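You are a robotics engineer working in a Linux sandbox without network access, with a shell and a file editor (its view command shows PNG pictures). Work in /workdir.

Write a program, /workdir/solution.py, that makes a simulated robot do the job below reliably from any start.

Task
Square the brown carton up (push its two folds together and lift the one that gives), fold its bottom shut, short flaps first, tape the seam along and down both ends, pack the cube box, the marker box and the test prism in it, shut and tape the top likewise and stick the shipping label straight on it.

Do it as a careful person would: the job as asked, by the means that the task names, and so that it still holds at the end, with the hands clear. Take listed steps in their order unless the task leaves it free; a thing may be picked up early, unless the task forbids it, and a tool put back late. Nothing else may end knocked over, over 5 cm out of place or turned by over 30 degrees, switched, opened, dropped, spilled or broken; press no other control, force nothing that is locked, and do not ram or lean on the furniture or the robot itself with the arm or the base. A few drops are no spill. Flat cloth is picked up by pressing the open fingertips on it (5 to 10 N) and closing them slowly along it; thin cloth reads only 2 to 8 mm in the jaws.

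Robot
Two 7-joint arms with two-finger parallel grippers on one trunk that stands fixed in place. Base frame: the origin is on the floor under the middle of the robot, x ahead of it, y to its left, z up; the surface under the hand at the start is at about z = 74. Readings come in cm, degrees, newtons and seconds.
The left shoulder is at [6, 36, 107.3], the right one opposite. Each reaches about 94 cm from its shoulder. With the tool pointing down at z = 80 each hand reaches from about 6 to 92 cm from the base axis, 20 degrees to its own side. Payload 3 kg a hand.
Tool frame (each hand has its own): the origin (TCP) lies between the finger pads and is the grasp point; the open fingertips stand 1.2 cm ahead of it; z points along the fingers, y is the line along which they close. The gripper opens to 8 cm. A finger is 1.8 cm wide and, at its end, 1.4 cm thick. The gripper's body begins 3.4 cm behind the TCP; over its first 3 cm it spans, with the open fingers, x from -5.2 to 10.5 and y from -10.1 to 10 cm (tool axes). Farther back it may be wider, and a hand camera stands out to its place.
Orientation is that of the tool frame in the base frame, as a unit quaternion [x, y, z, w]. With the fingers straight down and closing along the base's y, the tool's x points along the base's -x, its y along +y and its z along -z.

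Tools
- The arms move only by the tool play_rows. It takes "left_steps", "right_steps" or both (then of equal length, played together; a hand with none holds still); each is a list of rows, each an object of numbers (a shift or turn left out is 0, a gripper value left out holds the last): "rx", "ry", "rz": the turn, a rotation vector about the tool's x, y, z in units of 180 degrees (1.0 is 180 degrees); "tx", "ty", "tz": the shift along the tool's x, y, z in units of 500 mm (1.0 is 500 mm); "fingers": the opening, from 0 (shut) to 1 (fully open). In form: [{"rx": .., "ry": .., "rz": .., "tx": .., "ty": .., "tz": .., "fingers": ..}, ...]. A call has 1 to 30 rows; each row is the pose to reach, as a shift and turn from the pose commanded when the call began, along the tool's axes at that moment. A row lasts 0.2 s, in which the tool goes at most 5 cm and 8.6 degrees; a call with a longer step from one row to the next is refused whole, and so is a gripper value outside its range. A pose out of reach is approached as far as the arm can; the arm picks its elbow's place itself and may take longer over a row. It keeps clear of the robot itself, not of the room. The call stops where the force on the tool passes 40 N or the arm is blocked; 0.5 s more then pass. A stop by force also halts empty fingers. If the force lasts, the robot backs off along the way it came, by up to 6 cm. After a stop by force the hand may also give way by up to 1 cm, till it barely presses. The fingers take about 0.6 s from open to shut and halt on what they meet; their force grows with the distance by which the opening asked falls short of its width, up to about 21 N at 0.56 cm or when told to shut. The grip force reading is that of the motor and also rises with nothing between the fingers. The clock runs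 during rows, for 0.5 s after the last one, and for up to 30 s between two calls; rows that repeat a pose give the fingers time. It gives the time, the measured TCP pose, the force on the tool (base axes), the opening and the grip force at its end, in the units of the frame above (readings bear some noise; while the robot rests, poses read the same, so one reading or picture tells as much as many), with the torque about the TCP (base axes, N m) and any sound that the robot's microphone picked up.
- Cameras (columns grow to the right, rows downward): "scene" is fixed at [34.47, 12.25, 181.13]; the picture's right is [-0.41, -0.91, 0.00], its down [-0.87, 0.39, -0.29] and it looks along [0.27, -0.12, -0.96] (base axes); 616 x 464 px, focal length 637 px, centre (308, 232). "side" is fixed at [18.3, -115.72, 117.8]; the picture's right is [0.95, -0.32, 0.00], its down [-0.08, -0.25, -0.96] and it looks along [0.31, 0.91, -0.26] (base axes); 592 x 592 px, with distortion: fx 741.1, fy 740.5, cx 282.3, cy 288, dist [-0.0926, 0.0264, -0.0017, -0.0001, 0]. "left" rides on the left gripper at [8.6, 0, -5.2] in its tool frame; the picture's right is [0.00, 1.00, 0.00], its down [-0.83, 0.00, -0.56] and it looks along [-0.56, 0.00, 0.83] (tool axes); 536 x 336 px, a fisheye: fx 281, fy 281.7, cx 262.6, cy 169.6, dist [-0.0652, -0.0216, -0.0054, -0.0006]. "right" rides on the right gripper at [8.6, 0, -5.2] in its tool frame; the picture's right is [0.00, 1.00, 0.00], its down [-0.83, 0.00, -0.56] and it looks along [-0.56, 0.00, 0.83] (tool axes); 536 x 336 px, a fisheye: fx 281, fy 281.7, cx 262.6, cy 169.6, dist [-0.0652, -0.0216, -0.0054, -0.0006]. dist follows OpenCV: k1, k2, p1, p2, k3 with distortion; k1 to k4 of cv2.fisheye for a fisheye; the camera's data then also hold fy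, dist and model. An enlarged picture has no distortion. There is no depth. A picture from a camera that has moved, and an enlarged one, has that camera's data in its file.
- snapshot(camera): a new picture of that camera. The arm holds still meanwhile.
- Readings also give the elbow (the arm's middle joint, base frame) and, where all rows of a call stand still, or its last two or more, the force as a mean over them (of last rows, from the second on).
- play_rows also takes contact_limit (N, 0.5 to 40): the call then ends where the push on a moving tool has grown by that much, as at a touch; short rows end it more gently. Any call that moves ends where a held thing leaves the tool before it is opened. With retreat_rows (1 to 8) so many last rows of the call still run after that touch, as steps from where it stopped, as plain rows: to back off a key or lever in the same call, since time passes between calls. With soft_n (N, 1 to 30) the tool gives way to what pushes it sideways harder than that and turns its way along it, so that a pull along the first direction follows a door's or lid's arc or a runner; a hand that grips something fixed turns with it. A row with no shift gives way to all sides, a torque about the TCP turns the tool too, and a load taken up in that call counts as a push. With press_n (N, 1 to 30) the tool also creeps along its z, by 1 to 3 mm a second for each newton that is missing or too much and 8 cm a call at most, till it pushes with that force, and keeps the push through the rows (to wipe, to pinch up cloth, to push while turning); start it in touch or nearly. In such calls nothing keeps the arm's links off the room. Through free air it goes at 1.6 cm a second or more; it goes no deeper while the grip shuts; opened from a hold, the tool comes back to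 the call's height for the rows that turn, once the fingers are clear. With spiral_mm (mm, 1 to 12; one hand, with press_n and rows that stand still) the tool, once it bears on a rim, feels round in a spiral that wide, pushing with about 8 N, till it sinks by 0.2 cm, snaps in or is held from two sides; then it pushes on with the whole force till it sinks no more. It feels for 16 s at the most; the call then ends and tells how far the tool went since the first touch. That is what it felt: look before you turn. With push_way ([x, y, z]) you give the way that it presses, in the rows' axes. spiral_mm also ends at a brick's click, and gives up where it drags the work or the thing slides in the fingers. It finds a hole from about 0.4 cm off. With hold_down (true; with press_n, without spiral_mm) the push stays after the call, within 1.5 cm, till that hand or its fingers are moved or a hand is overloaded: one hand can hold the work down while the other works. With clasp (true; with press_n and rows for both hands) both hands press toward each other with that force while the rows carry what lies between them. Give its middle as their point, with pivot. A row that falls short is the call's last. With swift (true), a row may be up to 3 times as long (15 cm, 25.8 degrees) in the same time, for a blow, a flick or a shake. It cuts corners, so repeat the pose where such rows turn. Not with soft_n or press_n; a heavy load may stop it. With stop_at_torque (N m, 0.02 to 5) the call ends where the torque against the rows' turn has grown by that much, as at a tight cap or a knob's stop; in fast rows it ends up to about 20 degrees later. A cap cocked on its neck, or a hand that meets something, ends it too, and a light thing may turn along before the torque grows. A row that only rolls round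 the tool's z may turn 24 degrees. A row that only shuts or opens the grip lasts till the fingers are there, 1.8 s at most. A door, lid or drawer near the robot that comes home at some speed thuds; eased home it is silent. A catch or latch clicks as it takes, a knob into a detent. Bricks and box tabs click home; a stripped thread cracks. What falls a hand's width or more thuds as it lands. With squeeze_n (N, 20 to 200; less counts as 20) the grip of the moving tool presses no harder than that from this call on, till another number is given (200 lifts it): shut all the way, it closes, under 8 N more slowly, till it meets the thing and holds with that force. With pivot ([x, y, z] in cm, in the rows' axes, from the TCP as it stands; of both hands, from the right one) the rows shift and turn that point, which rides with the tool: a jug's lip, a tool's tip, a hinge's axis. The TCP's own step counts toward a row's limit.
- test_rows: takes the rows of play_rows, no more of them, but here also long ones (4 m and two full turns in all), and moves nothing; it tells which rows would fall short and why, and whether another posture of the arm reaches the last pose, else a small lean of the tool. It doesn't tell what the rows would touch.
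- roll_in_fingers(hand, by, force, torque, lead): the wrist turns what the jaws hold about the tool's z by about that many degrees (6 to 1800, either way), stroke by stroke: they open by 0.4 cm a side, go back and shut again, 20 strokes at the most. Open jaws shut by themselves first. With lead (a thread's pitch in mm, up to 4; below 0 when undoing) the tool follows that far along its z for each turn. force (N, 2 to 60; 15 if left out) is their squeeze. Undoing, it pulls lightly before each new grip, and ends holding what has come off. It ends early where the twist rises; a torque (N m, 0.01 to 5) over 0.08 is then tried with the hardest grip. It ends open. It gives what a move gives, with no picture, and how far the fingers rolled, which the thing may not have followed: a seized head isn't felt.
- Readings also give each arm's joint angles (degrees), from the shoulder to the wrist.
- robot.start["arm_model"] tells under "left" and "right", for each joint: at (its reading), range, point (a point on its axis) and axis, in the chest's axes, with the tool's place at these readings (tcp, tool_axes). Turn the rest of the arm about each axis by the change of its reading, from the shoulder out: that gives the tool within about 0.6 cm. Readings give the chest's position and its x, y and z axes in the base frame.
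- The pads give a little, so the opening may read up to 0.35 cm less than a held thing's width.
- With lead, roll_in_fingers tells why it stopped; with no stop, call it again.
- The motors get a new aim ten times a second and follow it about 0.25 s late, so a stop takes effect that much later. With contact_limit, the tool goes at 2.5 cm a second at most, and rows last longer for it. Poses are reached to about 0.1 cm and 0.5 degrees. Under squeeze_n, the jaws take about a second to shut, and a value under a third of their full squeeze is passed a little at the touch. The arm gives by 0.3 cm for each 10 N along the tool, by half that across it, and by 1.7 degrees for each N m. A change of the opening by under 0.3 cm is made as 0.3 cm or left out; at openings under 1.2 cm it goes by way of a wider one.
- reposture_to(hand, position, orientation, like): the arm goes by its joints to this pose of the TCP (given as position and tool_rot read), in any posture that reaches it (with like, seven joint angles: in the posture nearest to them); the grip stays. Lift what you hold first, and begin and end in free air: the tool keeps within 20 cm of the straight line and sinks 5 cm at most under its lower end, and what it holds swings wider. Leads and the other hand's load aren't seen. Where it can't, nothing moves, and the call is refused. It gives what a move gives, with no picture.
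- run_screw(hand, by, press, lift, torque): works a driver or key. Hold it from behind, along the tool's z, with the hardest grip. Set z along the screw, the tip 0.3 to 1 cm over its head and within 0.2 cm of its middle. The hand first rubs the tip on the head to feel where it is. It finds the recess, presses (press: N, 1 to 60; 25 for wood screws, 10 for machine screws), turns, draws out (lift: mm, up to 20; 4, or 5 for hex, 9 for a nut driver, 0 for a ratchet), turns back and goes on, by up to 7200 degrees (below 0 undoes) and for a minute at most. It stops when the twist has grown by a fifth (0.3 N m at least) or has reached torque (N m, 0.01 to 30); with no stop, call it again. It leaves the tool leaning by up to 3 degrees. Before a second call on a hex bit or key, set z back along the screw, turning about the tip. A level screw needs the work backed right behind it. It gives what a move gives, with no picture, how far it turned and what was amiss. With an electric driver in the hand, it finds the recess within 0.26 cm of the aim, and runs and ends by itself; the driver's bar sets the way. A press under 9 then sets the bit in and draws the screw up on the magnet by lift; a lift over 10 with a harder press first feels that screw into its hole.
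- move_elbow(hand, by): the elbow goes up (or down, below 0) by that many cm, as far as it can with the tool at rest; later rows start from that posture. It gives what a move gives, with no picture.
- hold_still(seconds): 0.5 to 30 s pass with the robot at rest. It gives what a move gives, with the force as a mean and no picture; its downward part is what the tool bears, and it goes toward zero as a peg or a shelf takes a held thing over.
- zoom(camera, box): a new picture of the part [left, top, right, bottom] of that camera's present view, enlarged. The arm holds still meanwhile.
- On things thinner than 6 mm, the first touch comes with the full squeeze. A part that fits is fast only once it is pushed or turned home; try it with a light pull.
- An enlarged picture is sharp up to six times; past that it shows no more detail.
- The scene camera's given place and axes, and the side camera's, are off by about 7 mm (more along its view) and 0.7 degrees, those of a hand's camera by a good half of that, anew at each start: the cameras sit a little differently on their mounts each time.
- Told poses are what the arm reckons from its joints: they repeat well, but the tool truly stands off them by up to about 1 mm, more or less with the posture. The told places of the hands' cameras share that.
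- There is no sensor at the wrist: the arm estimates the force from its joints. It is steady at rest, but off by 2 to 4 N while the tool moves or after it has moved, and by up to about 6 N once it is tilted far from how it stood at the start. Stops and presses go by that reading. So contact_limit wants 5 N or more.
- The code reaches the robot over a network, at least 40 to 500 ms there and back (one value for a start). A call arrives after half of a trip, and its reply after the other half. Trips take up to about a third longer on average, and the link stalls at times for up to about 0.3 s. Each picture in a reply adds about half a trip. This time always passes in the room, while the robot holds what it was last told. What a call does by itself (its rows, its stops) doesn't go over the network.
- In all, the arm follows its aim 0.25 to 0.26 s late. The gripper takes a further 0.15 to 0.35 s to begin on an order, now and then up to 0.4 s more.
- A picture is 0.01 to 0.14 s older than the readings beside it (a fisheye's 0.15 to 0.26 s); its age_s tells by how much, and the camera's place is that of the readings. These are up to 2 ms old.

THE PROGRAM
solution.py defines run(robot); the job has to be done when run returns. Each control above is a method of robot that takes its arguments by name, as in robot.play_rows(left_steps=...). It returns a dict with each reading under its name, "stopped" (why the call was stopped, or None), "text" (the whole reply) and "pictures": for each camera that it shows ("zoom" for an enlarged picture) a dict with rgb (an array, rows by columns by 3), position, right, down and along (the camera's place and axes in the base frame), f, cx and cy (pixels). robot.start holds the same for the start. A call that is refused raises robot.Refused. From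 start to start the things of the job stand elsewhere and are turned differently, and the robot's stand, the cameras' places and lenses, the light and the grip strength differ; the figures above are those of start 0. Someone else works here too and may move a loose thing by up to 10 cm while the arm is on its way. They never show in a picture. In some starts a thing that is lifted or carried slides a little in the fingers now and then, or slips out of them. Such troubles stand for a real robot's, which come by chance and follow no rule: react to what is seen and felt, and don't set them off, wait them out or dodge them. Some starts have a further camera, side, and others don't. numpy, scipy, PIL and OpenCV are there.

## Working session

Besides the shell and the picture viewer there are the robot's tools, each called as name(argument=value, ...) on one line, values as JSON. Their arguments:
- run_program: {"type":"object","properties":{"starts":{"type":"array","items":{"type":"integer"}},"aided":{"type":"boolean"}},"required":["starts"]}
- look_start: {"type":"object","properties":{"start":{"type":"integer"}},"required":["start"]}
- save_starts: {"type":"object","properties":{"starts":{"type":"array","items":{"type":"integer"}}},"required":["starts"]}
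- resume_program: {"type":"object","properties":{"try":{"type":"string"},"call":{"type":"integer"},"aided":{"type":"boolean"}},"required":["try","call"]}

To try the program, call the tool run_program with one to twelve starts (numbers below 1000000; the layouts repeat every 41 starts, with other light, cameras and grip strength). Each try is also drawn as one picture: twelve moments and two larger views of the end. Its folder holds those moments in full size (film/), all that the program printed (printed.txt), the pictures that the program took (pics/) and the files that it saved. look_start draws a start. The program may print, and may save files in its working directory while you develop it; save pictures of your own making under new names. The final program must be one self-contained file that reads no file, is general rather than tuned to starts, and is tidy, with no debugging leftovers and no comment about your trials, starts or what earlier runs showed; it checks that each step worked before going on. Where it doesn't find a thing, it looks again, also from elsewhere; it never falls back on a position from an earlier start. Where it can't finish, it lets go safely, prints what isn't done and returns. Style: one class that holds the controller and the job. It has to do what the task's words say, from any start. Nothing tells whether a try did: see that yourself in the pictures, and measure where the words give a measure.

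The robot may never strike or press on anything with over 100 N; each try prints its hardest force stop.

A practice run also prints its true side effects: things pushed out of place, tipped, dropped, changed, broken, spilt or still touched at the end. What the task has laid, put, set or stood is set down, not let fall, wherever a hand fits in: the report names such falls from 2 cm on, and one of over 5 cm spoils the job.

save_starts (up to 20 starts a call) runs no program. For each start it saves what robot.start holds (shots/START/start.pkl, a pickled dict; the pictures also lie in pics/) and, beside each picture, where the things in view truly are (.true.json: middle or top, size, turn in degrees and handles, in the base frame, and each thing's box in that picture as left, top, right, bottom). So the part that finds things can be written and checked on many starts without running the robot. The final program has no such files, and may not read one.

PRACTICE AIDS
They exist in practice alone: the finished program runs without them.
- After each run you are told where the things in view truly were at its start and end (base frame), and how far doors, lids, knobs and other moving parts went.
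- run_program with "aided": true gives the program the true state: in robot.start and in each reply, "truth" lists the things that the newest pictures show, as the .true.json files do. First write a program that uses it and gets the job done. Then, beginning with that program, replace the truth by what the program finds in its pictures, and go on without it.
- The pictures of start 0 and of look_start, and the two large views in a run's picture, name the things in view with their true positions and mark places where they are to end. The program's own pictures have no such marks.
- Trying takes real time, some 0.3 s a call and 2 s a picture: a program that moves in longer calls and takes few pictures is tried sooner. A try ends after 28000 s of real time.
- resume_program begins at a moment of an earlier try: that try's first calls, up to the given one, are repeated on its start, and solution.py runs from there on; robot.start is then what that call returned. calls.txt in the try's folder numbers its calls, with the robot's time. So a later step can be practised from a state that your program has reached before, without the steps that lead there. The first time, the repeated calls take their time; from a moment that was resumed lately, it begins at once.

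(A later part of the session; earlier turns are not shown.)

```bash
cd /workdir; cat src/f_fold.py src/i_label.py
```

```text
    # ------------------------------------------------------------ folding flaps

    def hinge(self):
        """The middle between the folds of the upper long flaps."""
        return self.carton.at + Z * hinge_height(self.lower)

    def work_on_flaps(self, action, wanted, flaps, trouble):
        """Do an action till the pictures show these upper flaps near the angles wanted."""
        for _ in range(3):
            before = self.carton.flaps
            wanted = [wanted[i] if i in flaps else before[i] for i in range(4)]
            self.attempt(action)
            now = self.look_at_upright(self.lower, wanted, before).flaps
            if all(now[i] / wanted[i] > 1 - 14 / abs(wanted[i]) for i in flaps):
                return
        raise RuntimeError(trouble)

    def at_long_flaps(self, path, leans):
        """Bring a hand to each long flap, with the leans that suit the arms best; gives their paths."""
        choices = [{"left": path(2, left), "right": path(0, right)} for left, right in leans]
        return choices[self.prepare(*choices)]

    def splay(self):
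        """Bend both long flaps outward, so that the hands can get at the short ones and into the carton."""
        carton, hinge = self.carton, self.hinge()

        def path(flap, leans):
            side = carton.v * (flap - 1)

            def pose(angle, reach=6.5, inset=0.0):
                lean = np.interp(angle, (10, 60), leans)
                axes = frame(leaning(side, lean), x=side)
                inset += (FLAP - reach) * sin(max(lean - angle, 0))
                tip = hinge + side * (WIDTH / 2 + reach * sin(angle) - inset) + Z * reach * cos(angle)
                return tip - axes @ (0.9, 0, TIP), axes, 0

            start = pose(0, inset=1.3)
            return [shifted(start, -7 * start[1][:, 2]), start, *(pose(a) for a in np.linspace(0, 90, 13)),
                    *(pose(a, 6.5 + (90 - a) / 25) for a in np.linspace(80, 20, 6)), shifted(pose(20), 8 * Z)]

        paths = self.at_long_flaps(path, (((0, 0), (20, 0)), ((0, -15), (20, 0))))
        self.move(step=1.5, **stretch(paths, 0, 2))
        self.move(step=1, **stretch(paths, 2, 15))
        self.move(step=1.5, **stretch(paths, 15, None))
        self.note_carton(carton, upright_shape(90, self.lower, (-50, 0, -50, 0)))

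    def spread_long_flaps(self):
        self.work_on_flaps(self.splay, (-47, 0, -47, 0), (0, 2), "the long flaps do not stay out of the way")

    def fold_short_flap(self, end):
        """Take the flap at that end (1 or -1) down by its edge; then pinch it to its wall, so that it stays level."""
        carton = self.carton
        inward, axes = -end * carton.u, frame(-Z, x=-carton.v)
        hinge = self.hinge() - CARD * Z - inward * LENGTH / 2 + carton.v * 2

        def pose(angle, reach, offset, opening=0.0, press=0.15):
            way, face = inward * sin(angle) + Z * cos(angle), Z * sin(angle) - inward * cos(angle)
            touch = hinge + way * reach + face * CARD
            return touch + inward * (offset - opening / 2) + Z * (TIP - press), axes, opening

        def by_edge(angle):
            if angle > 90:
                return pose(angle, SHORT_FLAP - 2, 1.4)
            return pose(angle, SHORT_FLAP, -0.6, press=np.interp(angle, (25, 60), (0.35, 0.15)))

        def by_face(angle):
            if angle < 90:
                return pose(angle, 5.8, -1.4, 6.5)
            return pose(angle, 4.4, 0, np.interp(angle, (132, 150, 153), (6.5, 2.8, 2.4)))

        above = [shifted(by_edge(0), 7 * Z), shifted(by_edge(0), 1.5 * Z)]
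        first = [by_edge(a) for a in (*range(0, 121, 6), *range(110, 50, -10))] + [shifted(by_edge(60), 1.5 * Z)]
        second = [by_face(a) for a in (*range(50, 131, 5), *range(132, 154, 3))]
        back = second[-9::-2] + [shifted(second[0], 10 * Z)]
        if carton.flaps[2 - end] < 45:
            self.prepare({"right": above + first + second + back})
            self.move(step=2, right=above)
            self.move(step=0.4, right=first[:1])
            self.move(step=0.9, right=first[1:] + [shifted(first[-1], Z)])
        else:
            self.prepare({"right": back[::-1] + back})
        self.move(step=2, right=[shifted(second[0], 3 * Z)])
        self.move(step=0.9, right=second)
        self.wait(8)
        self.grip(right=6.5)
        self.move(step=1.5, right=back)

    def fold_short_flaps(self):
        for end in (1, -1):
            self.work_on_flaps(lambda: self.fold_short_flap(end), SHUT, [2 - end], "a short flap does not stay down")

    def sweep_long_flaps(self):
        """Sweep both long flaps in at once; slowly where they meet the corners of the short ones."""
        carton, hinge = self.carton, self.hinge()

        def path(flap, leans):
            side, splayed = carton.v * (flap - 1), min(carton.flaps[flap], -5)

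            def pose(angle, off=0.0):
                lean = np.interp(angle, (-45, -10, 0, 20, 45), (leans[0], 0, 2.5, 0.65 * leans[1], leans[1]))
                axes = frame(leaning(side, lean), x=side)
                way, face = Z * cos(angle) - side * sin(angle), side * cos(angle) + Z * sin(angle)
                root = hinge + side * (WIDTH / 2 + off) + face * CARD - way * np.interp(angle, (-47, -20), (0, 0.15))
                if angle <= 0:
                    return root + way * FLAP + axes @ (0.9, 0, 1.5 - TIP), axes, 0
                edge = 0.9 * np.clip(axes[:, 0] @ face * 8, -1, 1)
                return root + way * np.interp(angle, (20, 60), (6.5, 4.7)) + axes @ (edge, 0, -TIP), axes, 0

            angles = np.linspace(splayed, 0, 10).tolist() + [*range(5, 86, 5), 92]
            return [shifted(pose(splayed, 1.5), 8 * Z), pose(splayed, 1.5), *map(pose, angles),
                    *map(pose, (60, 45, 30)), shifted(pose(30), 8 * Z + 5 * side)]

        paths = self.at_long_flaps(path, (((0, 30), (0, 35)), ((0, 15), (0, 45)), ((-10, 5), (0, 50))))
        self.move(step=2, **stretch(paths, 0, 2))
        self.move(step=1, rest=0, **stretch(paths, 2, 15))
        self.move(step=0.13, rest=0, **stretch(paths, 15, 21))
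        self.move(step=1, **stretch(paths, 21, -4))
        self.wait(10)
        self.move(step=1.5, **stretch(paths, -4, None))

    def fold_long_flaps(self):
        """Fold the long flaps in; if the short ones are in their way, fold those again first."""
        for least in (43, 43, 40, 36):
            before = self.carton.flaps
            self.attempt(self.sweep_long_flaps)
            flaps = self.look_at_upright(self.lower, FOLDED, before, (-10, 85, -10, 85)).flaps
            if min(flaps[::2]) > least:
                return
            if -35 < max(flaps[::2]) < 15:
                self.spread_long_flaps()
                self.fold_short_flaps()
        raise RuntimeError("the long flaps do not fold in")

    def swivel(self, yaw):
        """Turn the standing carton on the spot, between the open fingers of both hands at its end walls."""
        carton, hinge = self.carton, self.hinge()

        def path(end):
            def pose(turned, off):
                out = end * turn(Z, turned)[:, 0]
                axes = frame(leaning(out, 22), x=out)
                return hinge - 2 * Z + out * (LENGTH / 2 + CARD + off) - axes @ (-0.9, 0, TIP), axes, 8

            return [shifted(pose(carton.yaw, 4), 9 * Z), pose(carton.yaw, 1.5),
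                    *(pose(a, -0.15) for a in np.linspace(carton.yaw, yaw, 9)),
                    pose(yaw, 1.5), shifted(pose(yaw, 4), 9 * Z)]

        paths = {"left": path(-1), "right": path(1)}
        self.prepare(paths)
        self.move(step=2, **stretch(paths, 0, 2))
        self.move(step=0.6, **stretch(paths, 2, -1))
        self.note_carton(place(*carton.at[:2], yaw), carton.shape)
        self.move(step=2, **stretch(paths, -1, None))

    # ------------------------------------------------------------ the label

    @staticmethod
    def label_poses(label, level, camera, points):
        """The tool's poses at the free end of a label that lies, or is to lie, at that place and level.

        Each point gives how far in from that end and how high the lower pad's edge is, the dip and the opening.
        """
        end, poses = label.at + level * Z + label.u * LABEL_LENGTH / 2, []
        for inward, up, dip, opening in points:
            along, across = -label.u * cos(dip) - Z * sin(dip), Z * cos(dip) - label.u * sin(dip)
            position = end - label.u * inward + Z * up - TIP * along + across * opening / 2
            poses.append((position, frame(along, x=camera * label.v), opening))
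        return poses

    def label_place(self):
        """Where the leaflet shows the label: on one long flap, in line with the seam."""
        return place(*(self.carton.at + 4.1 * self.carton.v)[:2], self.carton.yaw + 180)

    def peeling(self, camera, dip, off):
        """The way to pinch the label at that dip of the fingers, and to peel it off by those points."""
        wide = 2.87 / cos(dip)
        return self.label_poses(self.label, FEEDER_HEIGHT, camera, (
            (-4, 6, dip, wide), (-1.5, -1.5, dip, wide), (1.6, -1.5, dip, wide), (1.6, -0.8, dip, wide),
            *((1.9, 1.1, dip, opening) for opening in (wide, 2.6, 1.7, 0)),
            (3, 2.8, 45, 0), *off))

    def laying(self, camera):
        return self.label_poses(self.label_place(), LID, camera, (
            (4.9, 13, 45, 0), (4.9, 8.2, 45, 0), (4.9, 7.4, 45, 0), (3.7, 5.6, 45, 0), (2.9, 4, 47, 0),
            (2.1, 1.5, 50, 0), (2.1, 1.5, 50, 2), (-1.5, 1.7, 55, 2), (-4, 4, 60, 2), (-12, 14, 70, 2)))

    def look_at_feeder(self):
        """The label on its feeder, seen from close by or else from the lookouts; None if it isn't there."""
        label = self.label
        poses = [(label.at + off * label.u + 26 * Z, frame(leaning(label.u, lean), x=label.u))
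                 for off, lean in ((10, 5), (15, 15), (21, 25))]
        self.prepare(self.first_in_reach([{"left": [pose]} for pose in poses]))
        self.grip(left=8)
        return self.find_label([self.picture("left")]) or self.find_label(self.lookout_views())

    def take_label(self):
        """Pinch the label's free end and peel it back: more steeply close to the robot, more upward far from it."""
        label = self.look_at_feeder()
        if label is None:
            raise RuntimeError("the label is not on its feeder")
        self.note_label(label)
        back = ((5, 5.6, 55, 0), (7, 9, 60, 0), (7, 20, 60, 0))
        upward = ((4.5, 5.6, 45, 0), (5, 8.5, 42, 0), (1, 17, 45, 0))
        ways = [(side, self.peeling(side, dip, off), extra)
                for side in (1, -1) for dip, off, extra in ((35, back, 0), (35, upward, 10), (45, back, 10))]
        self.label_side, path, _ = min(
            ways, key=lambda way: self.plan(left=way[1])[0] + self.plan(left=self.laying(way[0]))[0] + way[2])
        self.prepare({"left": path})
        self.move(step=1.5, left=path[:2])
        self.move(step=0.4, left=path[2:8])
        self.grip(left=0)
        self.carry("left", "label", [((x, 0, z), 2.4) for x in (-2, 2) for z in (1.5, 5.5, 9)])
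        self.move(step=0.6, swing=3, left=path[8:-1])
        self.move(step=2, left=path[-1:])

    def dab(self, along, height, opening, lean=0.0):
        """The right fingertips over the label's place, that far from its middle toward its free end."""
        label = self.label_place()
        axes = frame(leaning(-label.u, lean), x=-label.u)
        return label.at + label.u * along + Z * (LID + height) - axes @ (0.9 * (lean > 0), 0, TIP), axes, opening

    def stick_label(self):
        """Roll the label down from its far end, and hold it there while the fingers let go."""
        left = self.laying(self.label_side)
        hold = [self.dab(along, height, 2.5, 22) for along, height in ((-17, 10), (-3.8, 1.5), (-3.8, -0.5), (-3.8, 3))]
        self.prepare(joined({"left": left[:6]}, {"right": hold[:3]}, {"left": left[6:]}))
        self.move(step=1.5, left=left[1:2])
        self.move(step=0.4, left=left[2:6])
        self.move(step=1.5, right=hold[1:2])
        self.move(step=0.4, right=hold[2:3])
        self.carry("left")
        self.move(step=0.3, left=left[6:8])
        self.move(step=1.5, left=left[8:])
        self.move(step=1.5, right=hold[3:])

    def press_label(self):
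        """Press the label on all over; by dabs, as a stroke would drag the carton."""
        path = [self.dab(along, height, opening) for opening in (0.6, 4.2) for along in np.linspace(-4.7, 4.7, 6)
                for height in (1, -0.5, -0.5, -0.5, 1)]
        path = [shifted(path[0], 3 * Z), *path, shifted(path[-1], 10 * Z)]
        self.prepare({"right": path})
        self.move(step=0.8, right=path)

    def label_skew(self):
        """By how much the label on the carton is turned from the seam."""
        goal = self.label_place()
        self.things["label"] = [block(goal.at + LID * Z, goal.axes, (LABEL_LENGTH + 2, LABEL_WIDTH + 2, 0.2))]
        self.look_at_upright(SHUT, SHUT)
        goal, shape = self.label_place(), [LABEL_SHAPE[0] + (LID - FEEDER_HEIGHT) * Z]
        views = [close_up(view, goal.at + LID * Z, 11) for view in self.lookout_views(goal.at + LID * Z, 12)]
        values, agree = fit(views, [self.filled_mask(view, ("white",), 1) for view in views],
                            lambda values, _: standing_at(shape, *values), (*goal.at[:2], goal.yaw), (5, 5, 20))
        if agree < 0.5:
            raise Unseen("the label is not to be seen on the carton")
        return wrap(values[2] - goal.yaw)

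    def put_label_on(self):
        for _ in range(3):
            if (self.held["left"] or self.attempt(self.take_label)) and self.attempt(self.stick_label):
                break
        self.attempt(self.press_label)
        skew = self.label_skew()
        if abs(skew) > 6:
            raise RuntimeError(f"the label is askew by {abs(skew):.0f} degrees")
```

```bash
cd /workdir; sleep 420; cat v/dry_?.txt | grep -E "^[0-9]+ xe" | sort -n | awk '{printf "%s ", $1}'; echo; grep -hE "FAIL|short|Error" v/dry_?.txt | cut -c1-250; ./mk final; cp -r src old/src_092; python lint.py; grep -nE "truth|pickle|open\(|print\(" solution.py
```

```text
0 1 2 3 4 5 6 7 8 9 10 11 12 13 14 15 16 17 18 19 20 21 22 23 24 25 26 27 29 31 33 
31 xe 39.33333333333334 st [ 54.33 -13.  ] legs 154 cpu 26 tape:play:leave right short 1 | pack:DRAG test [-4.  2.] 0
lint done 2342 lines, longest 120
2336:                print(f"Stopped, as {trouble}. Not done: {'; '.join(list(steps)[number:])}.")
2338:        print("The carton is packed, taped and labelled.")
```

run_program(starts=[123,124,126,128,129,130,137,140,141,151,154,155])

```text
start 123: the program ran to its end; ended at 1253 s after 504 calls; force stops 0; side effects: none; picture: runs/092_start123/film.png
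truly, at the start (base frame, cm): brown carton middle [59.2, -11.3, 74.2], turned -86.0 degrees; cube box middle [45.8, 42.3, 75.5], turned -3.0 degrees; brown carton inside top [54.8, -11.6, 82.3], turned -86.0 degrees; marker box middle [51.3, 20.2, 75.7], turned 110.0 degrees; test prism middle [58.4, 35.9, 75.8], turned 150.0 degrees; shipping label middle [71.8, 23.8, 81.5], turned -61.0 degrees; label feeder middle [74.1, 25.1, 77.7], turned -61.0 degrees; brown carton left wall middle [59.0, -8.2, 74.8], turned to 2.0 degrees (shut 90.0, open 0.0); brown carton left top flap middle [67.7, -7.6, 74.8], turned to 0.0 degrees (shut 90.0, open 0.0); brown carton front top flap middle [68.3, -10.6, 74.2], turned to 0.0 degrees (shut 90.0, open 0.0); brown carton back wall middle [60.4, -27.2, 75.1], turned to 178.0 degrees (shut 90.0, open 0.0); brown carton back top flap middle [69.5, -26.5, 75.1], turned to 0.0 degrees (shut 90.0, open 0.0); brown carton left bottom flap middle [50.3, -8.9, 74.8], turned to 0.0 degrees (shut 90.0, open 0.0); leaflet middle [87.2, -10.1, 87.3], turned -99.0 degrees; brown carton front bottom flap middle [50.1, -11.9, 74.2], turned to 0.0 degrees (shut 90.0, open 0.0); brown carton right wall middle [60.7, -30.2, 74.5], turned to 2.0 degrees (shut 90.0, open 0.0)
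truly, at the end (base frame, cm): brown carton middle [59.0, -13.6, 79.3], turned -71.0 degrees; cube box middle [49.0, -9.0, 76.2], turned 15.0 degrees; brown carton inside top [51.3, -16.3, 74.8], turned -71.0 degrees; marker box middle [50.6, -16.7, 76.2], turned -170.0 degrees; test prism middle [50.8, -15.5, 79.7], turned 99.0 degrees; shipping label middle [55.3, -15.5, 84.5], turned -162.0 degrees; brown carton right top flap middle [53.5, -23.3, 83.9], turned to 90.0 degrees (shut 90.0, open 0.0); brown carton back top flap middle [47.5, -18.1, 84.3], turned to 89.9 degrees (shut 90.0, open 0.0); brown carton left top flap middle [49.1, -9.8, 83.9], turned to 89.9 degrees (shut 90.0, open 0.0); brown carton back wall middle [43.7, -19.4, 79.2], turned to 91.8 degrees (shut 90.0, open 0.0); brown carton right wall middle [54.9, -27.1, 79.2], turned to 88.2 degrees (shut 90.0, open 0.0); brown carton left wall middle [47.7, -6.0, 79.2], turned to 88.2 degrees (shut 90.0, open 0.0); brown carton front top flap middle [55.1, -15.0, 84.3], turned to 90.2 degrees (shut 90.0, open 0.0); red tape gun middle [58.0, -45.1, 76.9], turned 9.0 degrees; brown carton right bottom flap middle [53.5, -23.3, 74.6], turned to 89.7 degrees (shut 90.0, open 0.0)
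truly, parts that move: brown carton left wall turns from 90 (shut) to 0 (open) degrees: 2 at the start, 2 to 135 on the way, 88.2 at the end; brown carton left top flap turns from 90 (shut) to 0 (open) degrees: 0 at the start, 0 to 139.6 on the way, 89.9 at the end; brown carton front top flap turns from 90 (shut) to 0 (open) degrees: 0 at the start, -92.2 to 90.3 on the way, 90.2 at the end; brown carton back wall turns from 90 (shut) to 0 (open) degrees: 178 at the start, 45 to 178 on the way, 91.8 at the end; brown carton back top flap turns from 90 (shut) to 0 (open) degrees: 0 at the start, -88.4 to 90.3 on the way, 89.9 at the end; brown carton left bottom flap turns from 90 (shut) to 0 (open) degrees: 0 at the start, 0 to 152.7 on the way, 89.7 at the end; brown carton front bottom flap turns from 90 (shut) to 0 (open) degrees: 0 at the start, -90.2 to 90.3 on the way, 90 at the end; brown carton right wall turns from 90 (shut) to 0 (open) degrees: 2 at the start, 2 to 135 on the way, 88.2 at the end
The carton is packed, taped and labelled.

start 124: the program ran to its end; ended at 1491 s after 542 calls; force stops 0; side effects: none; picture: runs/092_start124/film.png
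truly, at the start (base frame, cm): brown carton middle [64.1, -9.7, 74.2], turned -77.0 degrees; cube box middle [60.9, 10.4, 75.5], turned 113.0 degrees; brown carton inside top [59.8, -10.7, 82.3], turned -77.0 degrees; marker box middle [77.5, 16.1, 75.7], turned -13.0 degrees; test prism middle [61.5, 29.4, 75.8], turned 125.0 degrees; shipping label middle [75.8, 30.3, 81.5], turned -108.0 degrees; brown carton left bottom flap middle [54.9, -8.7, 74.8], turned to 0.0 degrees (shut 90.0, open 0.0); brown carton front bottom flap middle [55.2, -11.8, 74.2], turned to 0.0 degrees (shut 90.0, open 0.0); brown carton back bottom flap middle [58.9, -27.3, 75.1], turned to 0.0 degrees (shut 90.0, open 0.0); brown carton left wall middle [63.4, -6.7, 74.8], turned to 2.0 degrees (shut 90.0, open 0.0); brown carton right bottom flap middle [59.9, -30.2, 74.5], turned to -0.0 degrees (shut 90.0, open 0.0); brown carton back wall middle [67.8, -25.2, 75.1], turned to 178.0 degrees (shut 90.0, open 0.0); brown carton right wall middle [68.5, -28.2, 74.5], turned to 2.0 degrees (shut 90.0, open 0.0); brown carton left top flap middle [71.9, -4.7, 74.8], turned to 0.0 degrees (shut 90.0, open 0.0); brown carton front top flap middle [73.0, -7.6, 74.2], turned to 0.0 degrees (shut 90.0, open 0.0); brown carton back top flap middle [76.7, -23.1, 75.1], turned to 0.0 degrees (shut 90.0, open 0.0)
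truly, at the end (base frame, cm): brown carton middle [65.2, -13.4, 79.2], turned -76.0 degrees; cube box middle [56.4, -7.7, 76.2], turned 11.0 degrees; brown carton inside top [57.2, -15.3, 74.8], turned -76.0 degrees; marker box middle [57.0, -15.6, 76.2], turned 4.0 degrees; test prism middle [57.1, -14.8, 79.7], turned -86.0 degrees; shipping label middle [60.9, -14.6, 84.5], turned -166.0 degrees; brown carton right top flap middle [58.9, -22.5, 83.9], turned to 90.0 degrees (shut 90.0, open 0.0); brown carton back top flap middle [53.4, -16.8, 84.3], turned to 89.9 degrees (shut 90.0, open 0.0); brown carton left top flap middle [55.7, -8.6, 83.9], turned to 89.9 degrees (shut 90.0, open 0.0); brown carton right wall middle [60.0, -26.4, 79.2], turned to 88.2 degrees (shut 90.0, open 0.0); brown carton front top flap middle [61.2, -14.3, 84.3], turned to 90.2 degrees (shut 90.0, open 0.0); brown carton back wall middle [49.4, -17.8, 79.2], turned to 91.8 degrees (shut 90.0, open 0.0); brown carton left wall middle [54.6, -4.7, 79.2], turned to 88.2 degrees (shut 90.0, open 0.0); brown carton right bottom flap middle [58.9, -22.5, 74.5], turned to 89.7 degrees (shut 90.0, open 0.0); brown carton back bottom flap middle [53.4, -16.8, 74.2], turned to 90.0 degrees (shut 90.0, open 0.0)
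truly, parts that move: brown carton left bottom flap turns from 90 (shut) to 0 (open) degrees: 0 at the start, 0 to 150.8 on the way, 89.7 at the end; brown carton front bottom flap turns from 90 (shut) to 0 (open) degrees: 0 at the start, -90.5 to 90.3 on the way, 90 at the end; brown carton back bottom flap turns from 90 (shut) to 0 (open) degrees: 0 at the start, -93.6 to 90.3 on the way, 90 at the end; brown carton left wall turns from 90 (shut) to 0 (open) degrees: 2 at the start, 2 to 135 on the way, 88.2 at the end; brown carton right bottom flap turns from 90 (shut) to 0 (open) degrees: -0 at the start, -0 to 150.6 on the way, 89.7 at the end; brown carton back wall turns from 90 (shut) to 0 (open) degrees: 178 at the start, 45 to 178 on the way, 91.8 at the end; brown carton right wall turns from 90 (shut) to 0 (open) degrees: 2 at the start, 2 to 135 on the way, 88.2 at the end; brown carton left top flap turns from 90 (shut) to 0 (open) degrees: 0 at the start, 0 to 139.5 on the way, 89.9 at the end
The carton is packed, taped and labelled.

start 126: the program ran to its end; ended at 1251 s after 503 calls; force stops 0; side effects: none; picture: runs/092_start126/film.png
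truly, at the start (base frame, cm): brown carton middle [63.9, -3.4, 74.2], turned -103.0 degrees; cube box middle [50.4, 22.4, 75.5], turned -137.0 degrees; brown carton inside top [59.6, -2.4, 82.3], turned -103.0 degrees; marker box middle [62.3, 21.7, 75.7], turned 10.0 degrees; test prism middle [64.7, 32.7, 75.8], turned -98.0 degrees; shipping label middle [77.9, 23.2, 81.5], turned -125.0 degrees; brown carton back bottom flap middle [51.4, -16.9, 75.1], turned to 0.0 degrees (shut 90.0, open 0.0); brown carton back wall middle [60.3, -19.0, 75.1], turned to 178.0 degrees (shut 90.0, open 0.0); brown carton right bottom flap middle [51.1, -19.9, 74.5], turned to -0.0 degrees (shut 90.0, open 0.0); brown carton right wall middle [59.6, -21.9, 74.5], turned to 2.0 degrees (shut 90.0, open 0.0); brown carton back top flap middle [69.2, -21.1, 75.1], turned to 0.0 degrees (shut 90.0, open 0.0); brown carton front bottom flap middle [55.0, -1.3, 74.2], turned to 0.0 degrees (shut 90.0, open 0.0); brown carton right top flap middle [68.1, -23.9, 74.5], turned to -0.0 degrees (shut 90.0, open 0.0); brown carton left bottom flap middle [56.1, 1.5, 74.8], turned to 0.0 degrees (shut 90.0, open 0.0); brown carton left wall middle [64.6, -0.5, 74.8], turned to 2.0 degrees (shut 90.0, open 0.0); brown carton front top flap middle [72.8, -5.5, 74.2], turned to 0.0 degrees (shut 90.0, open 0.0)
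truly, at the end (base frame, cm): brown carton middle [61.6, -10.5, 79.3], turned -72.0 degrees; cube box middle [51.1, -5.7, 76.2], turned -162.0 degrees; brown carton inside top [53.9, -13.0, 74.8], turned -72.0 degrees; marker box middle [53.1, -13.5, 76.2], turned -172.0 degrees; test prism middle [52.9, -13.7, 79.8], turned -81.0 degrees; shipping label middle [57.6, -12.1, 84.5], turned -162.0 degrees; brown carton right top flap middle [56.0, -20.1, 83.9], turned to 89.9 degrees (shut 90.0, open 0.0); brown carton back top flap middle [50.1, -14.8, 84.3], turned to 89.9 degrees (shut 90.0, open 0.0); brown carton left top flap middle [51.8, -6.5, 83.9], turned to 89.9 degrees (shut 90.0, open 0.0); brown carton left wall middle [50.4, -2.6, 79.2], turned to 88.1 degrees (shut 90.0, open 0.0); brown carton right wall middle [57.4, -23.9, 79.2], turned to 88.1 degrees (shut 90.0, open 0.0); brown carton back wall middle [46.2, -16.1, 79.2], turned to 91.9 degrees (shut 90.0, open 0.0); brown carton front top flap middle [57.8, -11.7, 84.3], turned to 90.2 degrees (shut 90.0, open 0.0); brown carton right bottom flap middle [56.1, -20.1, 74.6], turned to 89.7 degrees (shut 90.0, open 0.0)
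truly, parts that move: brown carton back bottom flap turns from 90 (shut) to 0 (open) degrees: 0 at the start, -94.6 to 90.3 on the way, 89.9 at the end; brown carton back wall turns from 90 (shut) to 0 (open) degrees: 178 at the start, 45 to 178 on the way, 91.9 at the end; brown carton right bottom flap turns from 90 (shut) to 0 (open) degrees: -0 at the start, -0.1 to 152 on the way, 89.7 at the end; brown carton right wall turns from 90 (shut) to 0 (open) degrees: 2 at the start, 2 to 135 on the way, 88.1 at the end; brown carton back top flap turns from 90 (shut) to 0 (open) degrees: 0 at the start, -89.2 to 90.3 on the way, 89.9 at the end; brown carton front bottom flap turns from 90 (shut) to 0 (open) degrees: 0 at the start, -90.3 to 90.3 on the way, 90 at the end; brown carton right top flap turns from 90 (shut) to 0 (open) degrees: -0 at the start, -3.1 to 147.4 on the way, 89.9 at the end; brown carton left bottom flap turns from 90 (shut) to 0 (open) degrees: 0 at the start, 0 to 152.3 on the way, 89.7 at the end
The carton is packed, taped and labelled.

start 128: the program ran to its end; ended at 835 s after 362 calls; force stops 2, the hardest at 45 N; side effects: none; picture: runs/092_start128/film.png
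truly, at the start (base frame, cm): brown carton middle [57.9, -16.7, 74.2], turned -106.0 degrees; cube box middle [51.6, 9.0, 75.5], turned 46.0 degrees; brown carton inside top [53.6, -15.4, 82.3], turned -106.0 degrees; marker box middle [62.2, 37.2, 75.7], turned -66.0 degrees; test prism middle [52.4, 21.8, 75.8], turned 83.0 degrees; shipping label middle [65.4, 10.0, 81.5], turned -70.0 degrees; brown carton left wall middle [58.7, -13.8, 74.8], turned to 2.0 degrees (shut 90.0, open 0.0); brown carton left bottom flap middle [50.3, -11.3, 74.8], turned to 0.0 degrees (shut 90.0, open 0.0); brown carton front bottom flap middle [49.1, -14.1, 74.2], turned to 0.0 degrees (shut 90.0, open 0.0); brown carton left top flap middle [67.1, -16.2, 74.8], turned to 0.0 degrees (shut 90.0, open 0.0); brown carton front top flap middle [66.7, -19.2, 74.2], turned to 0.0 degrees (shut 90.0, open 0.0); label feeder middle [67.8, 10.9, 77.7], turned -70.0 degrees; brown carton back wall middle [53.5, -32.0, 75.1], turned to 178.0 degrees (shut 90.0, open 0.0); brown carton back bottom flap middle [44.7, -29.5, 75.1], turned to 0.0 degrees (shut 90.0, open 0.0); brown carton right wall middle [52.6, -34.9, 74.5], turned to 2.0 degrees (shut 90.0, open 0.0); brown carton back top flap middle [62.2, -34.5, 75.1], turned to 0.0 degrees (shut 90.0, open 0.0)
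truly, at the end (base frame, cm): brown carton middle [57.1, -3.4, 79.2], turned -15.0 degrees; cube box middle [51.8, -8.7, 76.2], turned -147.0 degrees; brown carton inside top [55.0, -11.3, 74.8], turned -15.0 degrees; marker box middle [62.6, 37.3, 75.7], turned -72.0 degrees; test prism middle [52.4, 21.8, 75.8], turned 83.0 degrees; shipping label middle [65.4, 10.0, 81.5], turned -70.0 degrees; brown carton left top flap middle [44.5, -8.5, 88.0], turned to -0.7 degrees (shut 90.0, open 0.0); brown carton back top flap middle [52.8, -22.1, 87.3], turned to -43.6 degrees (shut 90.0, open 0.0); brown carton front top flap middle [57.8, -0.7, 87.2], turned to -44.5 degrees (shut 90.0, open 0.0); brown carton left wall middle [44.5, -8.6, 79.2], turned to 87.6 degrees (shut 90.0, open 0.0); brown carton back wall middle [53.5, -19.4, 79.2], turned to 92.4 degrees (shut 90.0, open 0.0); brown carton right top flap middle [66.2, -14.3, 88.0], turned to -1.5 degrees (shut 90.0, open 0.0)
truly, parts that move: brown carton left wall turns from 90 (shut) to 0 (open) degrees: 2 at the start, 2 to 135 on the way, 87.6 at the end; brown carton left bottom flap turns from 90 (shut) to 0 (open) degrees: 0 at the start, 0 to 151.6 on the way, 89.7 at the end; brown carton front bottom flap turns from 90 (shut) to 0 (open) degrees: 0 at the start, -90 to 90.3 on the way, 90 at the end; brown carton left top flap turns from 90 (shut) to 0 (open) degrees: 0 at the start, -2.2 to 0.2 on the way, -0.7 at the end; brown carton front top flap turns from 90 (shut) to 0 (open) degrees: 0 at the start, -92.5 to 1.2 on the way, -44.5 at the end; brown carton back wall turns from 90 (shut) to 0 (open) degrees: 178 at the start, 45 to 178 on the way, 92.4 at the end; brown carton back bottom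 flap turns from 90 (shut) to 0 (open) degrees: 0 at the start, -94.3 to 90.3 on the way, 90 at the end; brown carton right wall turns from 90 (shut) to 0 (open) degrees: 2 at the start, 2 to 135 on the way, 87.6 at the end
Stopped, as the carton is not as it should be. Not done: pack it; fold the top's short flaps; fold the top's long flaps; tape the top; stick the label on; put the tape gun back.

start 129: the program ran to its end; ended at 1549 s after 567 calls; force stops 1, the hardest at 40 N; side effects: none; picture: runs/092_start129/film.png
truly, at the start (base frame, cm): brown carton middle [61.9, -7.9, 74.2], turned -78.0 degrees; cube box middle [56.0, 14.5, 75.5], turned -105.0 degrees; brown carton inside top [57.5, -8.8, 82.3], turned -78.0 degrees; marker box middle [67.7, 10.6, 75.7], turned 166.0 degrees; test prism middle [57.2, 27.3, 75.8], turned -102.0 degrees; shipping label middle [79.2, 26.7, 81.5], turned -127.0 degrees; brown carton left bottom flap middle [52.7, -6.7, 74.8], turned to 0.0 degrees (shut 90.0, open 0.0); brown carton front bottom flap middle [53.0, -9.7, 74.2], turned to 0.0 degrees (shut 90.0, open 0.0); brown carton back bottom flap middle [56.2, -25.4, 75.1], turned to 0.0 degrees (shut 90.0, open 0.0); brown carton left wall middle [61.3, -4.9, 74.8], turned to 2.0 degrees (shut 90.0, open 0.0); brown carton back wall middle [65.1, -23.6, 75.1], turned to 178.0 degrees (shut 90.0, open 0.0); label feeder middle [81.3, 25.2, 77.7], turned -127.0 degrees; brown carton right bottom flap middle [57.2, -28.3, 74.5], turned to -0.0 degrees (shut 90.0, open 0.0); brown carton right wall middle [65.8, -26.5, 74.5], turned to 2.0 degrees (shut 90.0, open 0.0); brown carton left top flap middle [69.9, -3.2, 74.8], turned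 to 0.0 degrees (shut 90.0, open 0.0); brown carton front top flap middle [70.9, -6.1, 74.2], turned to 0.0 degrees (shut 90.0, open 0.0)
truly, at the end (base frame, cm): brown carton middle [64.3, -9.3, 79.2], turned -70.0 degrees; cube box middle [57.3, -3.5, 76.2], turned -160.0 degrees; brown carton inside top [56.6, -12.1, 74.8], turned -70.0 degrees; marker box middle [57.8, -11.7, 76.1], turned -166.0 degrees; test prism middle [56.7, -13.7, 79.6], turned -80.0 degrees; shipping label middle [60.3, -10.8, 84.5], turned -161.0 degrees; brown carton right top flap middle [58.9, -19.1, 83.9], turned to 89.9 degrees (shut 90.0, open 0.0); brown carton back top flap middle [52.9, -13.9, 84.3], turned to 89.9 degrees (shut 90.0, open 0.0); brown carton left top flap middle [54.4, -5.6, 83.9], turned to 89.9 degrees (shut 90.0, open 0.0); brown carton back wall middle [49.0, -15.3, 79.3], turned to 91.9 degrees (shut 90.0, open 0.0); brown carton right wall middle [60.4, -22.9, 79.3], turned to 88.1 degrees (shut 90.0, open 0.0); brown carton left wall middle [52.9, -1.8, 79.3], turned to 88.1 degrees (shut 90.0, open 0.0); brown carton front top flap middle [60.5, -10.7, 84.3], turned to 90.2 degrees (shut 90.0, open 0.0); brown carton right bottom flap middle [58.9, -19.1, 74.6], turned to 89.7 degrees (shut 90.0, open 0.0)
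truly, parts that move: brown carton left bottom flap turns from 90 (shut) to 0 (open) degrees: 0 at the start, 0 to 151 on the way, 89.7 at the end; brown carton front bottom flap turns from 90 (shut) to 0 (open) degrees: 0 at the start, -89.9 to 90.3 on the way, 89.9 at the end; brown carton back bottom flap turns from 90 (shut) to 0 (open) degrees: 0 at the start, -93.3 to 90.3 on the way, 89.9 at the end; brown carton left wall turns from 90 (shut) to 0 (open) degrees: 2 at the start, 2 to 135 on the way, 88.1 at the end; brown carton back wall turns from 90 (shut) to 0 (open) degrees: 178 at the start, 45 to 178 on the way, 91.9 at the end; brown carton right bottom flap turns from 90 (shut) to 0 (open) degrees: -0 at the start, -0 to 150.3 on the way, 89.7 at the end; brown carton right wall turns from 90 (shut) to 0 (open) degrees: 2 at the start, 2 to 135 on the way, 88.1 at the end; brown carton left top flap turns from 90 (shut) to 0 (open) degrees: 0 at the start, -0.1 to 139.6 on the way, 89.9 at the end
The carton is packed, taped and labelled.

start 130: the program ran to its end; ended at 1484 s after 587 calls; force stops 0; side effects: none; picture: runs/092_start130/film.png
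truly, at the start (base frame, cm): brown carton middle [71.6, -15.7, 74.2], turned -69.0 degrees; cube box middle [57.1, 12.4, 75.5], turned 123.0 degrees; brown carton inside top [67.5, -17.2, 82.3], turned -69.0 degrees; marker box middle [71.5, 9.8, 75.7], turned -45.0 degrees; test prism middle [68.3, 27.1, 75.8], turned 138.0 degrees; shipping label middle [84.6, 23.2, 81.5], turned -109.0 degrees; brown carton left bottom flap middle [62.4, -15.9, 74.8], turned to 0.0 degrees (shut 90.0, open 0.0); brown carton front bottom flap middle [63.1, -18.9, 74.2], turned to 0.0 degrees (shut 90.0, open 0.0); brown carton back bottom flap middle [68.7, -33.9, 75.1], turned to 0.0 degrees (shut 90.0, open 0.0); brown carton left wall middle [70.6, -12.8, 74.8], turned to 2.0 degrees (shut 90.0, open 0.0); brown carton right bottom flap middle [70.2, -36.5, 74.5], turned to -0.0 degrees (shut 90.0, open 0.0); brown carton back wall middle [77.3, -30.6, 75.1], turned to 178.0 degrees (shut 90.0, open 0.0); brown carton left top flap middle [78.7, -9.8, 74.8], turned to 0.0 degrees (shut 90.0, open 0.0); brown carton front top flap middle [80.2, -12.4, 74.2], turned to 0.0 degrees (shut 90.0, open 0.0); red tape gun middle [72.0, -50.6, 76.9], turned 3.0 degrees; brown carton back top flap middle [85.8, -27.4, 75.1], turned to 0.0 degrees (shut 90.0, open 0.0)
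truly, at the end (base frame, cm): brown carton middle [65.6, -11.4, 79.2], turned -74.0 degrees; cube box middle [59.3, -5.7, 76.2], turned 17.0 degrees; brown carton inside top [57.8, -13.7, 74.8], turned -74.0 degrees; marker box middle [57.9, -13.9, 76.2], turned -173.0 degrees; test prism middle [56.9, -14.8, 79.7], turned -84.0 degrees; shipping label middle [61.5, -12.6, 84.5], turned -164.0 degrees; brown carton right top flap middle [59.8, -20.8, 83.9], turned to 89.9 degrees (shut 90.0, open 0.0); brown carton back top flap middle [54.0, -15.3, 84.3], turned to 89.9 degrees (shut 90.0, open 0.0); brown carton left top flap middle [56.0, -7.1, 83.9], turned to 89.9 degrees (shut 90.0, open 0.0); brown carton back wall middle [50.1, -16.5, 79.3], turned to 91.8 degrees (shut 90.0, open 0.0); brown carton right wall middle [61.0, -24.6, 79.3], turned to 88.2 degrees (shut 90.0, open 0.0); brown carton front top flap middle [61.7, -12.5, 84.3], turned to 90.2 degrees (shut 90.0, open 0.0); brown carton left wall middle [54.7, -3.2, 79.2], turned to 88.2 degrees (shut 90.0, open 0.0); brown carton right bottom flap middle [59.8, -20.8, 74.6], turned to 89.7 degrees (shut 90.0, open 0.0); brown carton back bottom flap middle [54.0, -15.3, 74.2], turned to 89.9 degrees (shut 90.0, open 0.0)
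truly, parts that move: brown carton left bottom flap turns from 90 (shut) to 0 (open) degrees: 0 at the start, 0 to 148.9 on the way, 89.7 at the end; brown carton front bottom flap turns from 90 (shut) to 0 (open) degrees: 0 at the start, -90 to 90.3 on the way, 89.9 at the end; brown carton back bottom flap turns from 90 (shut) to 0 (open) degrees: 0 at the start, -94.1 to 90.3 on the way, 89.9 at the end; brown carton left wall turns from 90 (shut) to 0 (open) degrees: 2 at the start, 2 to 135 on the way, 88.2 at the end; brown carton right bottom flap turns from 90 (shut) to 0 (open) degrees: -0 at the start, -0 to 149.8 on the way, 89.7 at the end; brown carton back wall turns from 90 (shut) to 0 (open) degrees: 178 at the start, 45 to 178 on the way, 91.8 at the end; brown carton left top flap turns from 90 (shut) to 0 (open) degrees: 0 at the start, 0 to 139.3 on the way, 89.9 at the end; brown carton front top flap turns from 90 (shut) to 0 (open) degrees: 0 at the start, -92 to 90.3 on the way, 90.2 at the end
The carton is packed, taped and labelled.

start 137: the program ran to its end; ended at 1287 s after 519 calls; force stops 0; side effects: none; picture: runs/092_start137/film.png
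truly, at the start (base frame, cm): brown carton middle [62.6, -5.8, 74.2], turned -97.0 degrees; cube box middle [65.2, 23.2, 75.5], turned -107.0 degrees; brown carton inside top [58.2, -5.2, 82.3], turned -97.0 degrees; marker box middle [77.7, 33.4, 75.7], turned 99.0 degrees; test prism middle [55.7, 25.1, 75.8], turned 14.0 degrees; shipping label middle [87.9, 23.6, 81.5], turned -65.0 degrees; brown carton back wall middle [60.6, -21.7, 75.1], turned to 178.0 degrees (shut 90.0, open 0.0); brown carton right wall middle [60.2, -24.7, 74.5], turned to 2.0 degrees (shut 90.0, open 0.0); brown carton back top flap middle [69.6, -22.9, 75.1], turned to 0.0 degrees (shut 90.0, open 0.0); brown carton right top flap middle [68.8, -25.8, 74.5], turned to -0.0 degrees (shut 90.0, open 0.0); brown carton back bottom flap middle [51.5, -20.5, 75.1], turned to 0.0 degrees (shut 90.0, open 0.0); brown carton right bottom flap middle [51.5, -23.5, 74.5], turned to -0.0 degrees (shut 90.0, open 0.0); red tape gun middle [72.6, -39.7, 76.9], turned -6.0 degrees; brown carton front top flap middle [71.7, -7.0, 74.2], turned to 0.0 degrees (shut 90.0, open 0.0); brown carton left wall middle [63.0, -2.8, 74.8], turned to 2.0 degrees (shut 90.0, open 0.0); brown carton left top flap middle [71.7, -4.0, 74.8], turned to 0.0 degrees (shut 90.0, open 0.0)
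truly, at the end (base frame, cm): brown carton middle [65.5, -8.7, 79.3], turned -72.0 degrees; cube box middle [55.4, -3.7, 76.2], turned -163.0 degrees; brown carton inside top [57.7, -11.3, 74.8], turned -72.0 degrees; marker box middle [57.1, -11.6, 76.2], turned 9.0 degrees; test prism middle [57.4, -11.1, 79.7], turned 98.0 degrees; shipping label middle [61.3, -10.2, 84.5], turned -162.0 degrees; brown carton right top flap middle [59.9, -18.3, 83.9], turned to 89.9 degrees (shut 90.0, open 0.0); brown carton back top flap middle [53.9, -12.9, 84.3], turned to 89.9 degrees (shut 90.0, open 0.0); brown carton left top flap middle [55.7, -4.7, 83.9], turned to 89.9 degrees (shut 90.0, open 0.0); brown carton left wall middle [54.3, -0.8, 79.2], turned to 88.3 degrees (shut 90.0, open 0.0); brown carton right wall middle [61.2, -22.1, 79.2], turned to 88.3 degrees (shut 90.0, open 0.0); brown carton back wall middle [50.0, -14.2, 79.2], turned to 91.7 degrees (shut 90.0, open 0.0); brown carton front top flap middle [61.6, -10.0, 84.3], turned to 90.2 degrees (shut 90.0, open 0.0); brown carton right bottom flap middle [59.9, -18.3, 74.6], turned to 89.7 degrees (shut 90.0, open 0.0)
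truly, parts that move: brown carton back wall turns from 90 (shut) to 0 (open) degrees: 178 at the start, 45 to 178 on the way, 91.7 at the end; brown carton right wall turns from 90 (shut) to 0 (open) degrees: 2 at the start, 2 to 135 on the way, 88.3 at the end; brown carton back top flap turns from 90 (shut) to 0 (open) degrees: 0 at the start, -88.4 to 90.3 on the way, 89.9 at the end; brown carton right top flap turns from 90 (shut) to 0 (open) degrees: -0 at the start, -2.2 to 149.3 on the way, 89.9 at the end; brown carton back bottom flap turns from 90 (shut) to 0 (open) degrees: 0 at the start, -94.7 to 90.3 on the way, 89.9 at the end; brown carton right bottom flap turns from 90 (shut) to 0 (open) degrees: -0 at the start, -0 to 150.2 on the way, 89.7 at the end; brown carton front top flap turns from 90 (shut) to 0 (open) degrees: 0 at the start, -92.1 to 90.3 on the way, 90.2 at the end; brown carton left wall turns from 90 (shut) to 0 (open) degrees: 2 at the start, 2 to 135 on the way, 88.3 at the end
The carton is packed, taped and labelled.

start 140: the program ran to its end; ended at 551 s after 184 calls; force stops 0; side effects: none; picture: runs/092_start140/film.png
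truly, at the start (base frame, cm): brown carton middle [72.9, -4.3, 74.2], turned -95.0 degrees; cube box middle [56.9, 8.6, 75.5], turned -112.0 degrees; brown carton inside top [68.4, -4.0, 82.3], turned -95.0 degrees; marker box middle [68.4, 21.8, 75.7], turned 173.0 degrees; test prism middle [61.1, 40.0, 75.8], turned 64.0 degrees; shipping label middle [87.7, 26.6, 81.5], turned -94.0 degrees; brown carton back bottom flap middle [62.4, -19.5, 75.1], turned to 0.0 degrees (shut 90.0, open 0.0); brown carton front bottom flap middle [63.8, -3.6, 74.2], turned to 0.0 degrees (shut 90.0, open 0.0); brown carton right bottom flap middle [62.5, -22.5, 74.5], turned to -0.0 degrees (shut 90.0, open 0.0); brown carton left bottom flap middle [64.4, -0.6, 74.8], turned to 0.0 degrees (shut 90.0, open 0.0); brown carton back wall middle [71.5, -20.3, 75.1], turned to 178.0 degrees (shut 90.0, open 0.0); brown carton right wall middle [71.2, -23.3, 74.5], turned to 2.0 degrees (shut 90.0, open 0.0); brown carton left wall middle [73.1, -1.3, 74.8], turned to 2.0 degrees (shut 90.0, open 0.0); brown carton back top flap middle [80.6, -21.0, 75.1], turned to 0.0 degrees (shut 90.0, open 0.0); brown carton front top flap middle [82.0, -5.1, 74.2], turned to 0.0 degrees (shut 90.0, open 0.0); brown carton right top flap middle [80.0, -24.0, 74.5], turned to -0.0 degrees (shut 90.0, open 0.0)
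truly, at the end (base frame, cm): brown carton middle [52.4, -11.2, 87.1], turned -69.0 degrees; cube box middle [56.8, 8.7, 75.5], turned -111.0 degrees; brown carton inside top [60.0, -8.3, 91.6], turned -69.0 degrees; marker box middle [68.4, 21.8, 75.7], turned 173.0 degrees; test prism middle [61.1, 40.0, 75.8], turned 64.0 degrees; shipping label middle [87.7, 26.6, 81.5], turned -94.0 degrees; brown carton back bottom flap middle [64.1, -7.5, 92.2], turned to 90.3 degrees (shut 90.0, open 0.0); red tape gun middle [79.6, -44.6, 76.9], turned 101.0 degrees; brown carton left bottom flap middle [57.5, -2.0, 91.7], turned to 91.8 degrees (shut 90.0, open 0.0); brown carton back wall middle [67.9, -6.0, 87.1], turned to 92.4 degrees (shut 90.0, open 0.0); brown carton front bottom flap middle [56.2, -9.8, 92.2], turned to 90.3 degrees (shut 90.0, open 0.0); brown carton right bottom flap middle [62.8, -15.2, 91.8], turned to 90.4 degrees (shut 90.0, open 0.0); brown carton left wall middle [56.2, 1.9, 87.1], turned to 87.6 degrees (shut 90.0, open 0.0); brown carton right wall middle [64.1, -19.1, 87.1], turned to 87.6 degrees (shut 90.0, open 0.0); brown carton back top flap middle [67.8, -6.1, 78.0], turned to 1.5 degrees (shut 90.0, open 0.0); brown carton left top flap middle [56.2, 1.9, 78.4], turned to 0.0 degrees (shut 90.0, open 0.0)
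truly, parts that move: brown carton back bottom flap turns from 90 (shut) to 0 (open) degrees: 0 at the start, -94.5 to 90.3 on the way, 90.3 at the end; brown carton front bottom flap turns from 90 (shut) to 0 (open) degrees: 0 at the start, -90.2 to 90.4 on the way, 90.3 at the end; brown carton right bottom flap turns from 90 (shut) to 0 (open) degrees: -0 at the start, -0 to 150.2 on the way, 90.4 at the end; brown carton left bottom flap turns from 90 (shut) to 0 (open) degrees: 0 at the start, 0 to 152.3 on the way, 91.8 at the end; brown carton back wall turns from 90 (shut) to 0 (open) degrees: 178 at the start, 45 to 178 on the way, 92.4 at the end; brown carton right wall turns from 90 (shut) to 0 (open) degrees: 2 at the start, 2 to 135 on the way, 87.6 at the end; brown carton left wall turns from 90 (shut) to 0 (open) degrees: 2 at the start, 2 to 135 on the way, 87.6 at the end; brown carton back top flap turns from 90 (shut) to 0 (open) degrees: 0 at the start, 0 to 3.9 on the way, 1.5 at the end
Stopped, as the arms have no posture for the next move. Not done: tape the bottom; turn the carton over; pack it; fold the top's short flaps; fold the top's long flaps; tape the top; stick the label on; put the tape gun back.

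start 141: the program ran to its end; ended at 1402 s after 515 calls; force stops 0; side effects: none; picture: runs/092_start141/film.png
truly, at the start (base frame, cm): brown carton middle [59.9, -7.2, 74.2], turned -84.0 degrees; cube box middle [61.7, 32.4, 75.5], turned -111.0 degrees; brown carton inside top [55.5, -7.7, 82.3], turned -84.0 degrees; marker box middle [42.9, 13.5, 75.7], turned 134.0 degrees; test prism middle [55.0, 18.2, 75.8], turned 20.0 degrees; shipping label middle [68.0, 20.0, 81.5], turned -90.0 degrees; label feeder middle [70.6, 20.0, 77.7], turned -90.0 degrees; brown carton left bottom flap middle [50.9, -5.2, 74.8], turned to 0.0 degrees (shut 90.0, open 0.0); brown carton front bottom flap middle [50.8, -8.2, 74.2], turned to 0.0 degrees (shut 90.0, open 0.0); brown carton left wall middle [59.6, -4.2, 74.8], turned to 2.0 degrees (shut 90.0, open 0.0); brown carton back bottom flap middle [52.6, -24.1, 75.1], turned to 0.0 degrees (shut 90.0, open 0.0); brown carton back wall middle [61.7, -23.1, 75.1], turned to 178.0 degrees (shut 90.0, open 0.0); brown carton right bottom flap middle [53.3, -27.1, 74.5], turned to -0.0 degrees (shut 90.0, open 0.0); brown carton left top flap middle [68.3, -3.2, 74.8], turned to 0.0 degrees (shut 90.0, open 0.0); brown carton front top flap middle [69.0, -6.2, 74.2], turned to 0.0 degrees (shut 90.0, open 0.0); brown carton back top flap middle [70.8, -22.1, 75.1], turned to 0.0 degrees (shut 90.0, open 0.0)
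truly, at the end (base frame, cm): brown carton middle [59.0, -13.7, 79.2], turned -74.0 degrees; cube box middle [49.7, -8.4, 76.2], turned -169.0 degrees; brown carton inside top [51.1, -15.9, 74.8], turned -74.0 degrees; marker box middle [50.6, -16.1, 76.4], turned -176.0 degrees; test prism middle [51.2, -15.3, 79.9], turned -84.0 degrees; shipping label middle [55.0, -15.3, 84.5], turned -164.0 degrees; brown carton right top flap middle [53.0, -23.0, 83.9], turned to 89.9 degrees (shut 90.0, open 0.0); brown carton back top flap middle [47.3, -17.5, 84.3], turned to 89.9 degrees (shut 90.0, open 0.0); brown carton left top flap middle [49.3, -9.3, 83.9], turned to 89.9 degrees (shut 90.0, open 0.0); brown carton right wall middle [54.3, -26.9, 79.2], turned to 88.1 degrees (shut 90.0, open 0.0); brown carton left wall middle [48.1, -5.4, 79.2], turned to 88.1 degrees (shut 90.0, open 0.0); brown carton back wall middle [43.4, -18.7, 79.3], turned to 91.9 degrees (shut 90.0, open 0.0); brown carton front top flap middle [55.1, -14.8, 84.3], turned to 90.2 degrees (shut 90.0, open 0.0); red tape gun middle [54.5, -48.3, 76.9], turned 6.0 degrees; brown carton right bottom flap middle [53.0, -23.0, 74.6], turned to 89.7 degrees (shut 90.0, open 0.0)
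truly, parts that move: brown carton left bottom flap turns from 90 (shut) to 0 (open) degrees: 0 at the start, 0 to 150.3 on the way, 89.7 at the end; brown carton front bottom flap turns from 90 (shut) to 0 (open) degrees: 0 at the start, -90.5 to 90.3 on the way, 90 at the end; brown carton left wall turns from 90 (shut) to 0 (open) degrees: 2 at the start, 2 to 135 on the way, 88.1 at the end; brown carton back bottom flap turns from 90 (shut) to 0 (open) degrees: 0 at the start, -93.2 to 90.3 on the way, 89.9 at the end; brown carton back wall turns from 90 (shut) to 0 (open) degrees: 178 at the start, 45 to 178 on the way, 91.9 at the end; brown carton right bottom flap turns from 90 (shut) to 0 (open) degrees: -0 at the start, -0.1 to 150.2 on the way, 89.7 at the end; brown carton left top flap turns from 90 (shut) to 0 (open) degrees: 0 at the start, 0 to 139.3 on the way, 89.9 at the end; brown carton front top flap turns from 90 (shut) to 0 (open) degrees: 0 at the start, -91.7 to 90.3 on the way, 90.2 at the end
The carton is packed, taped and labelled.

start 151: the program ran to its end; ended at 1407 s after 569 calls; force stops 0; side effects: none; picture: runs/092_start151/film.png
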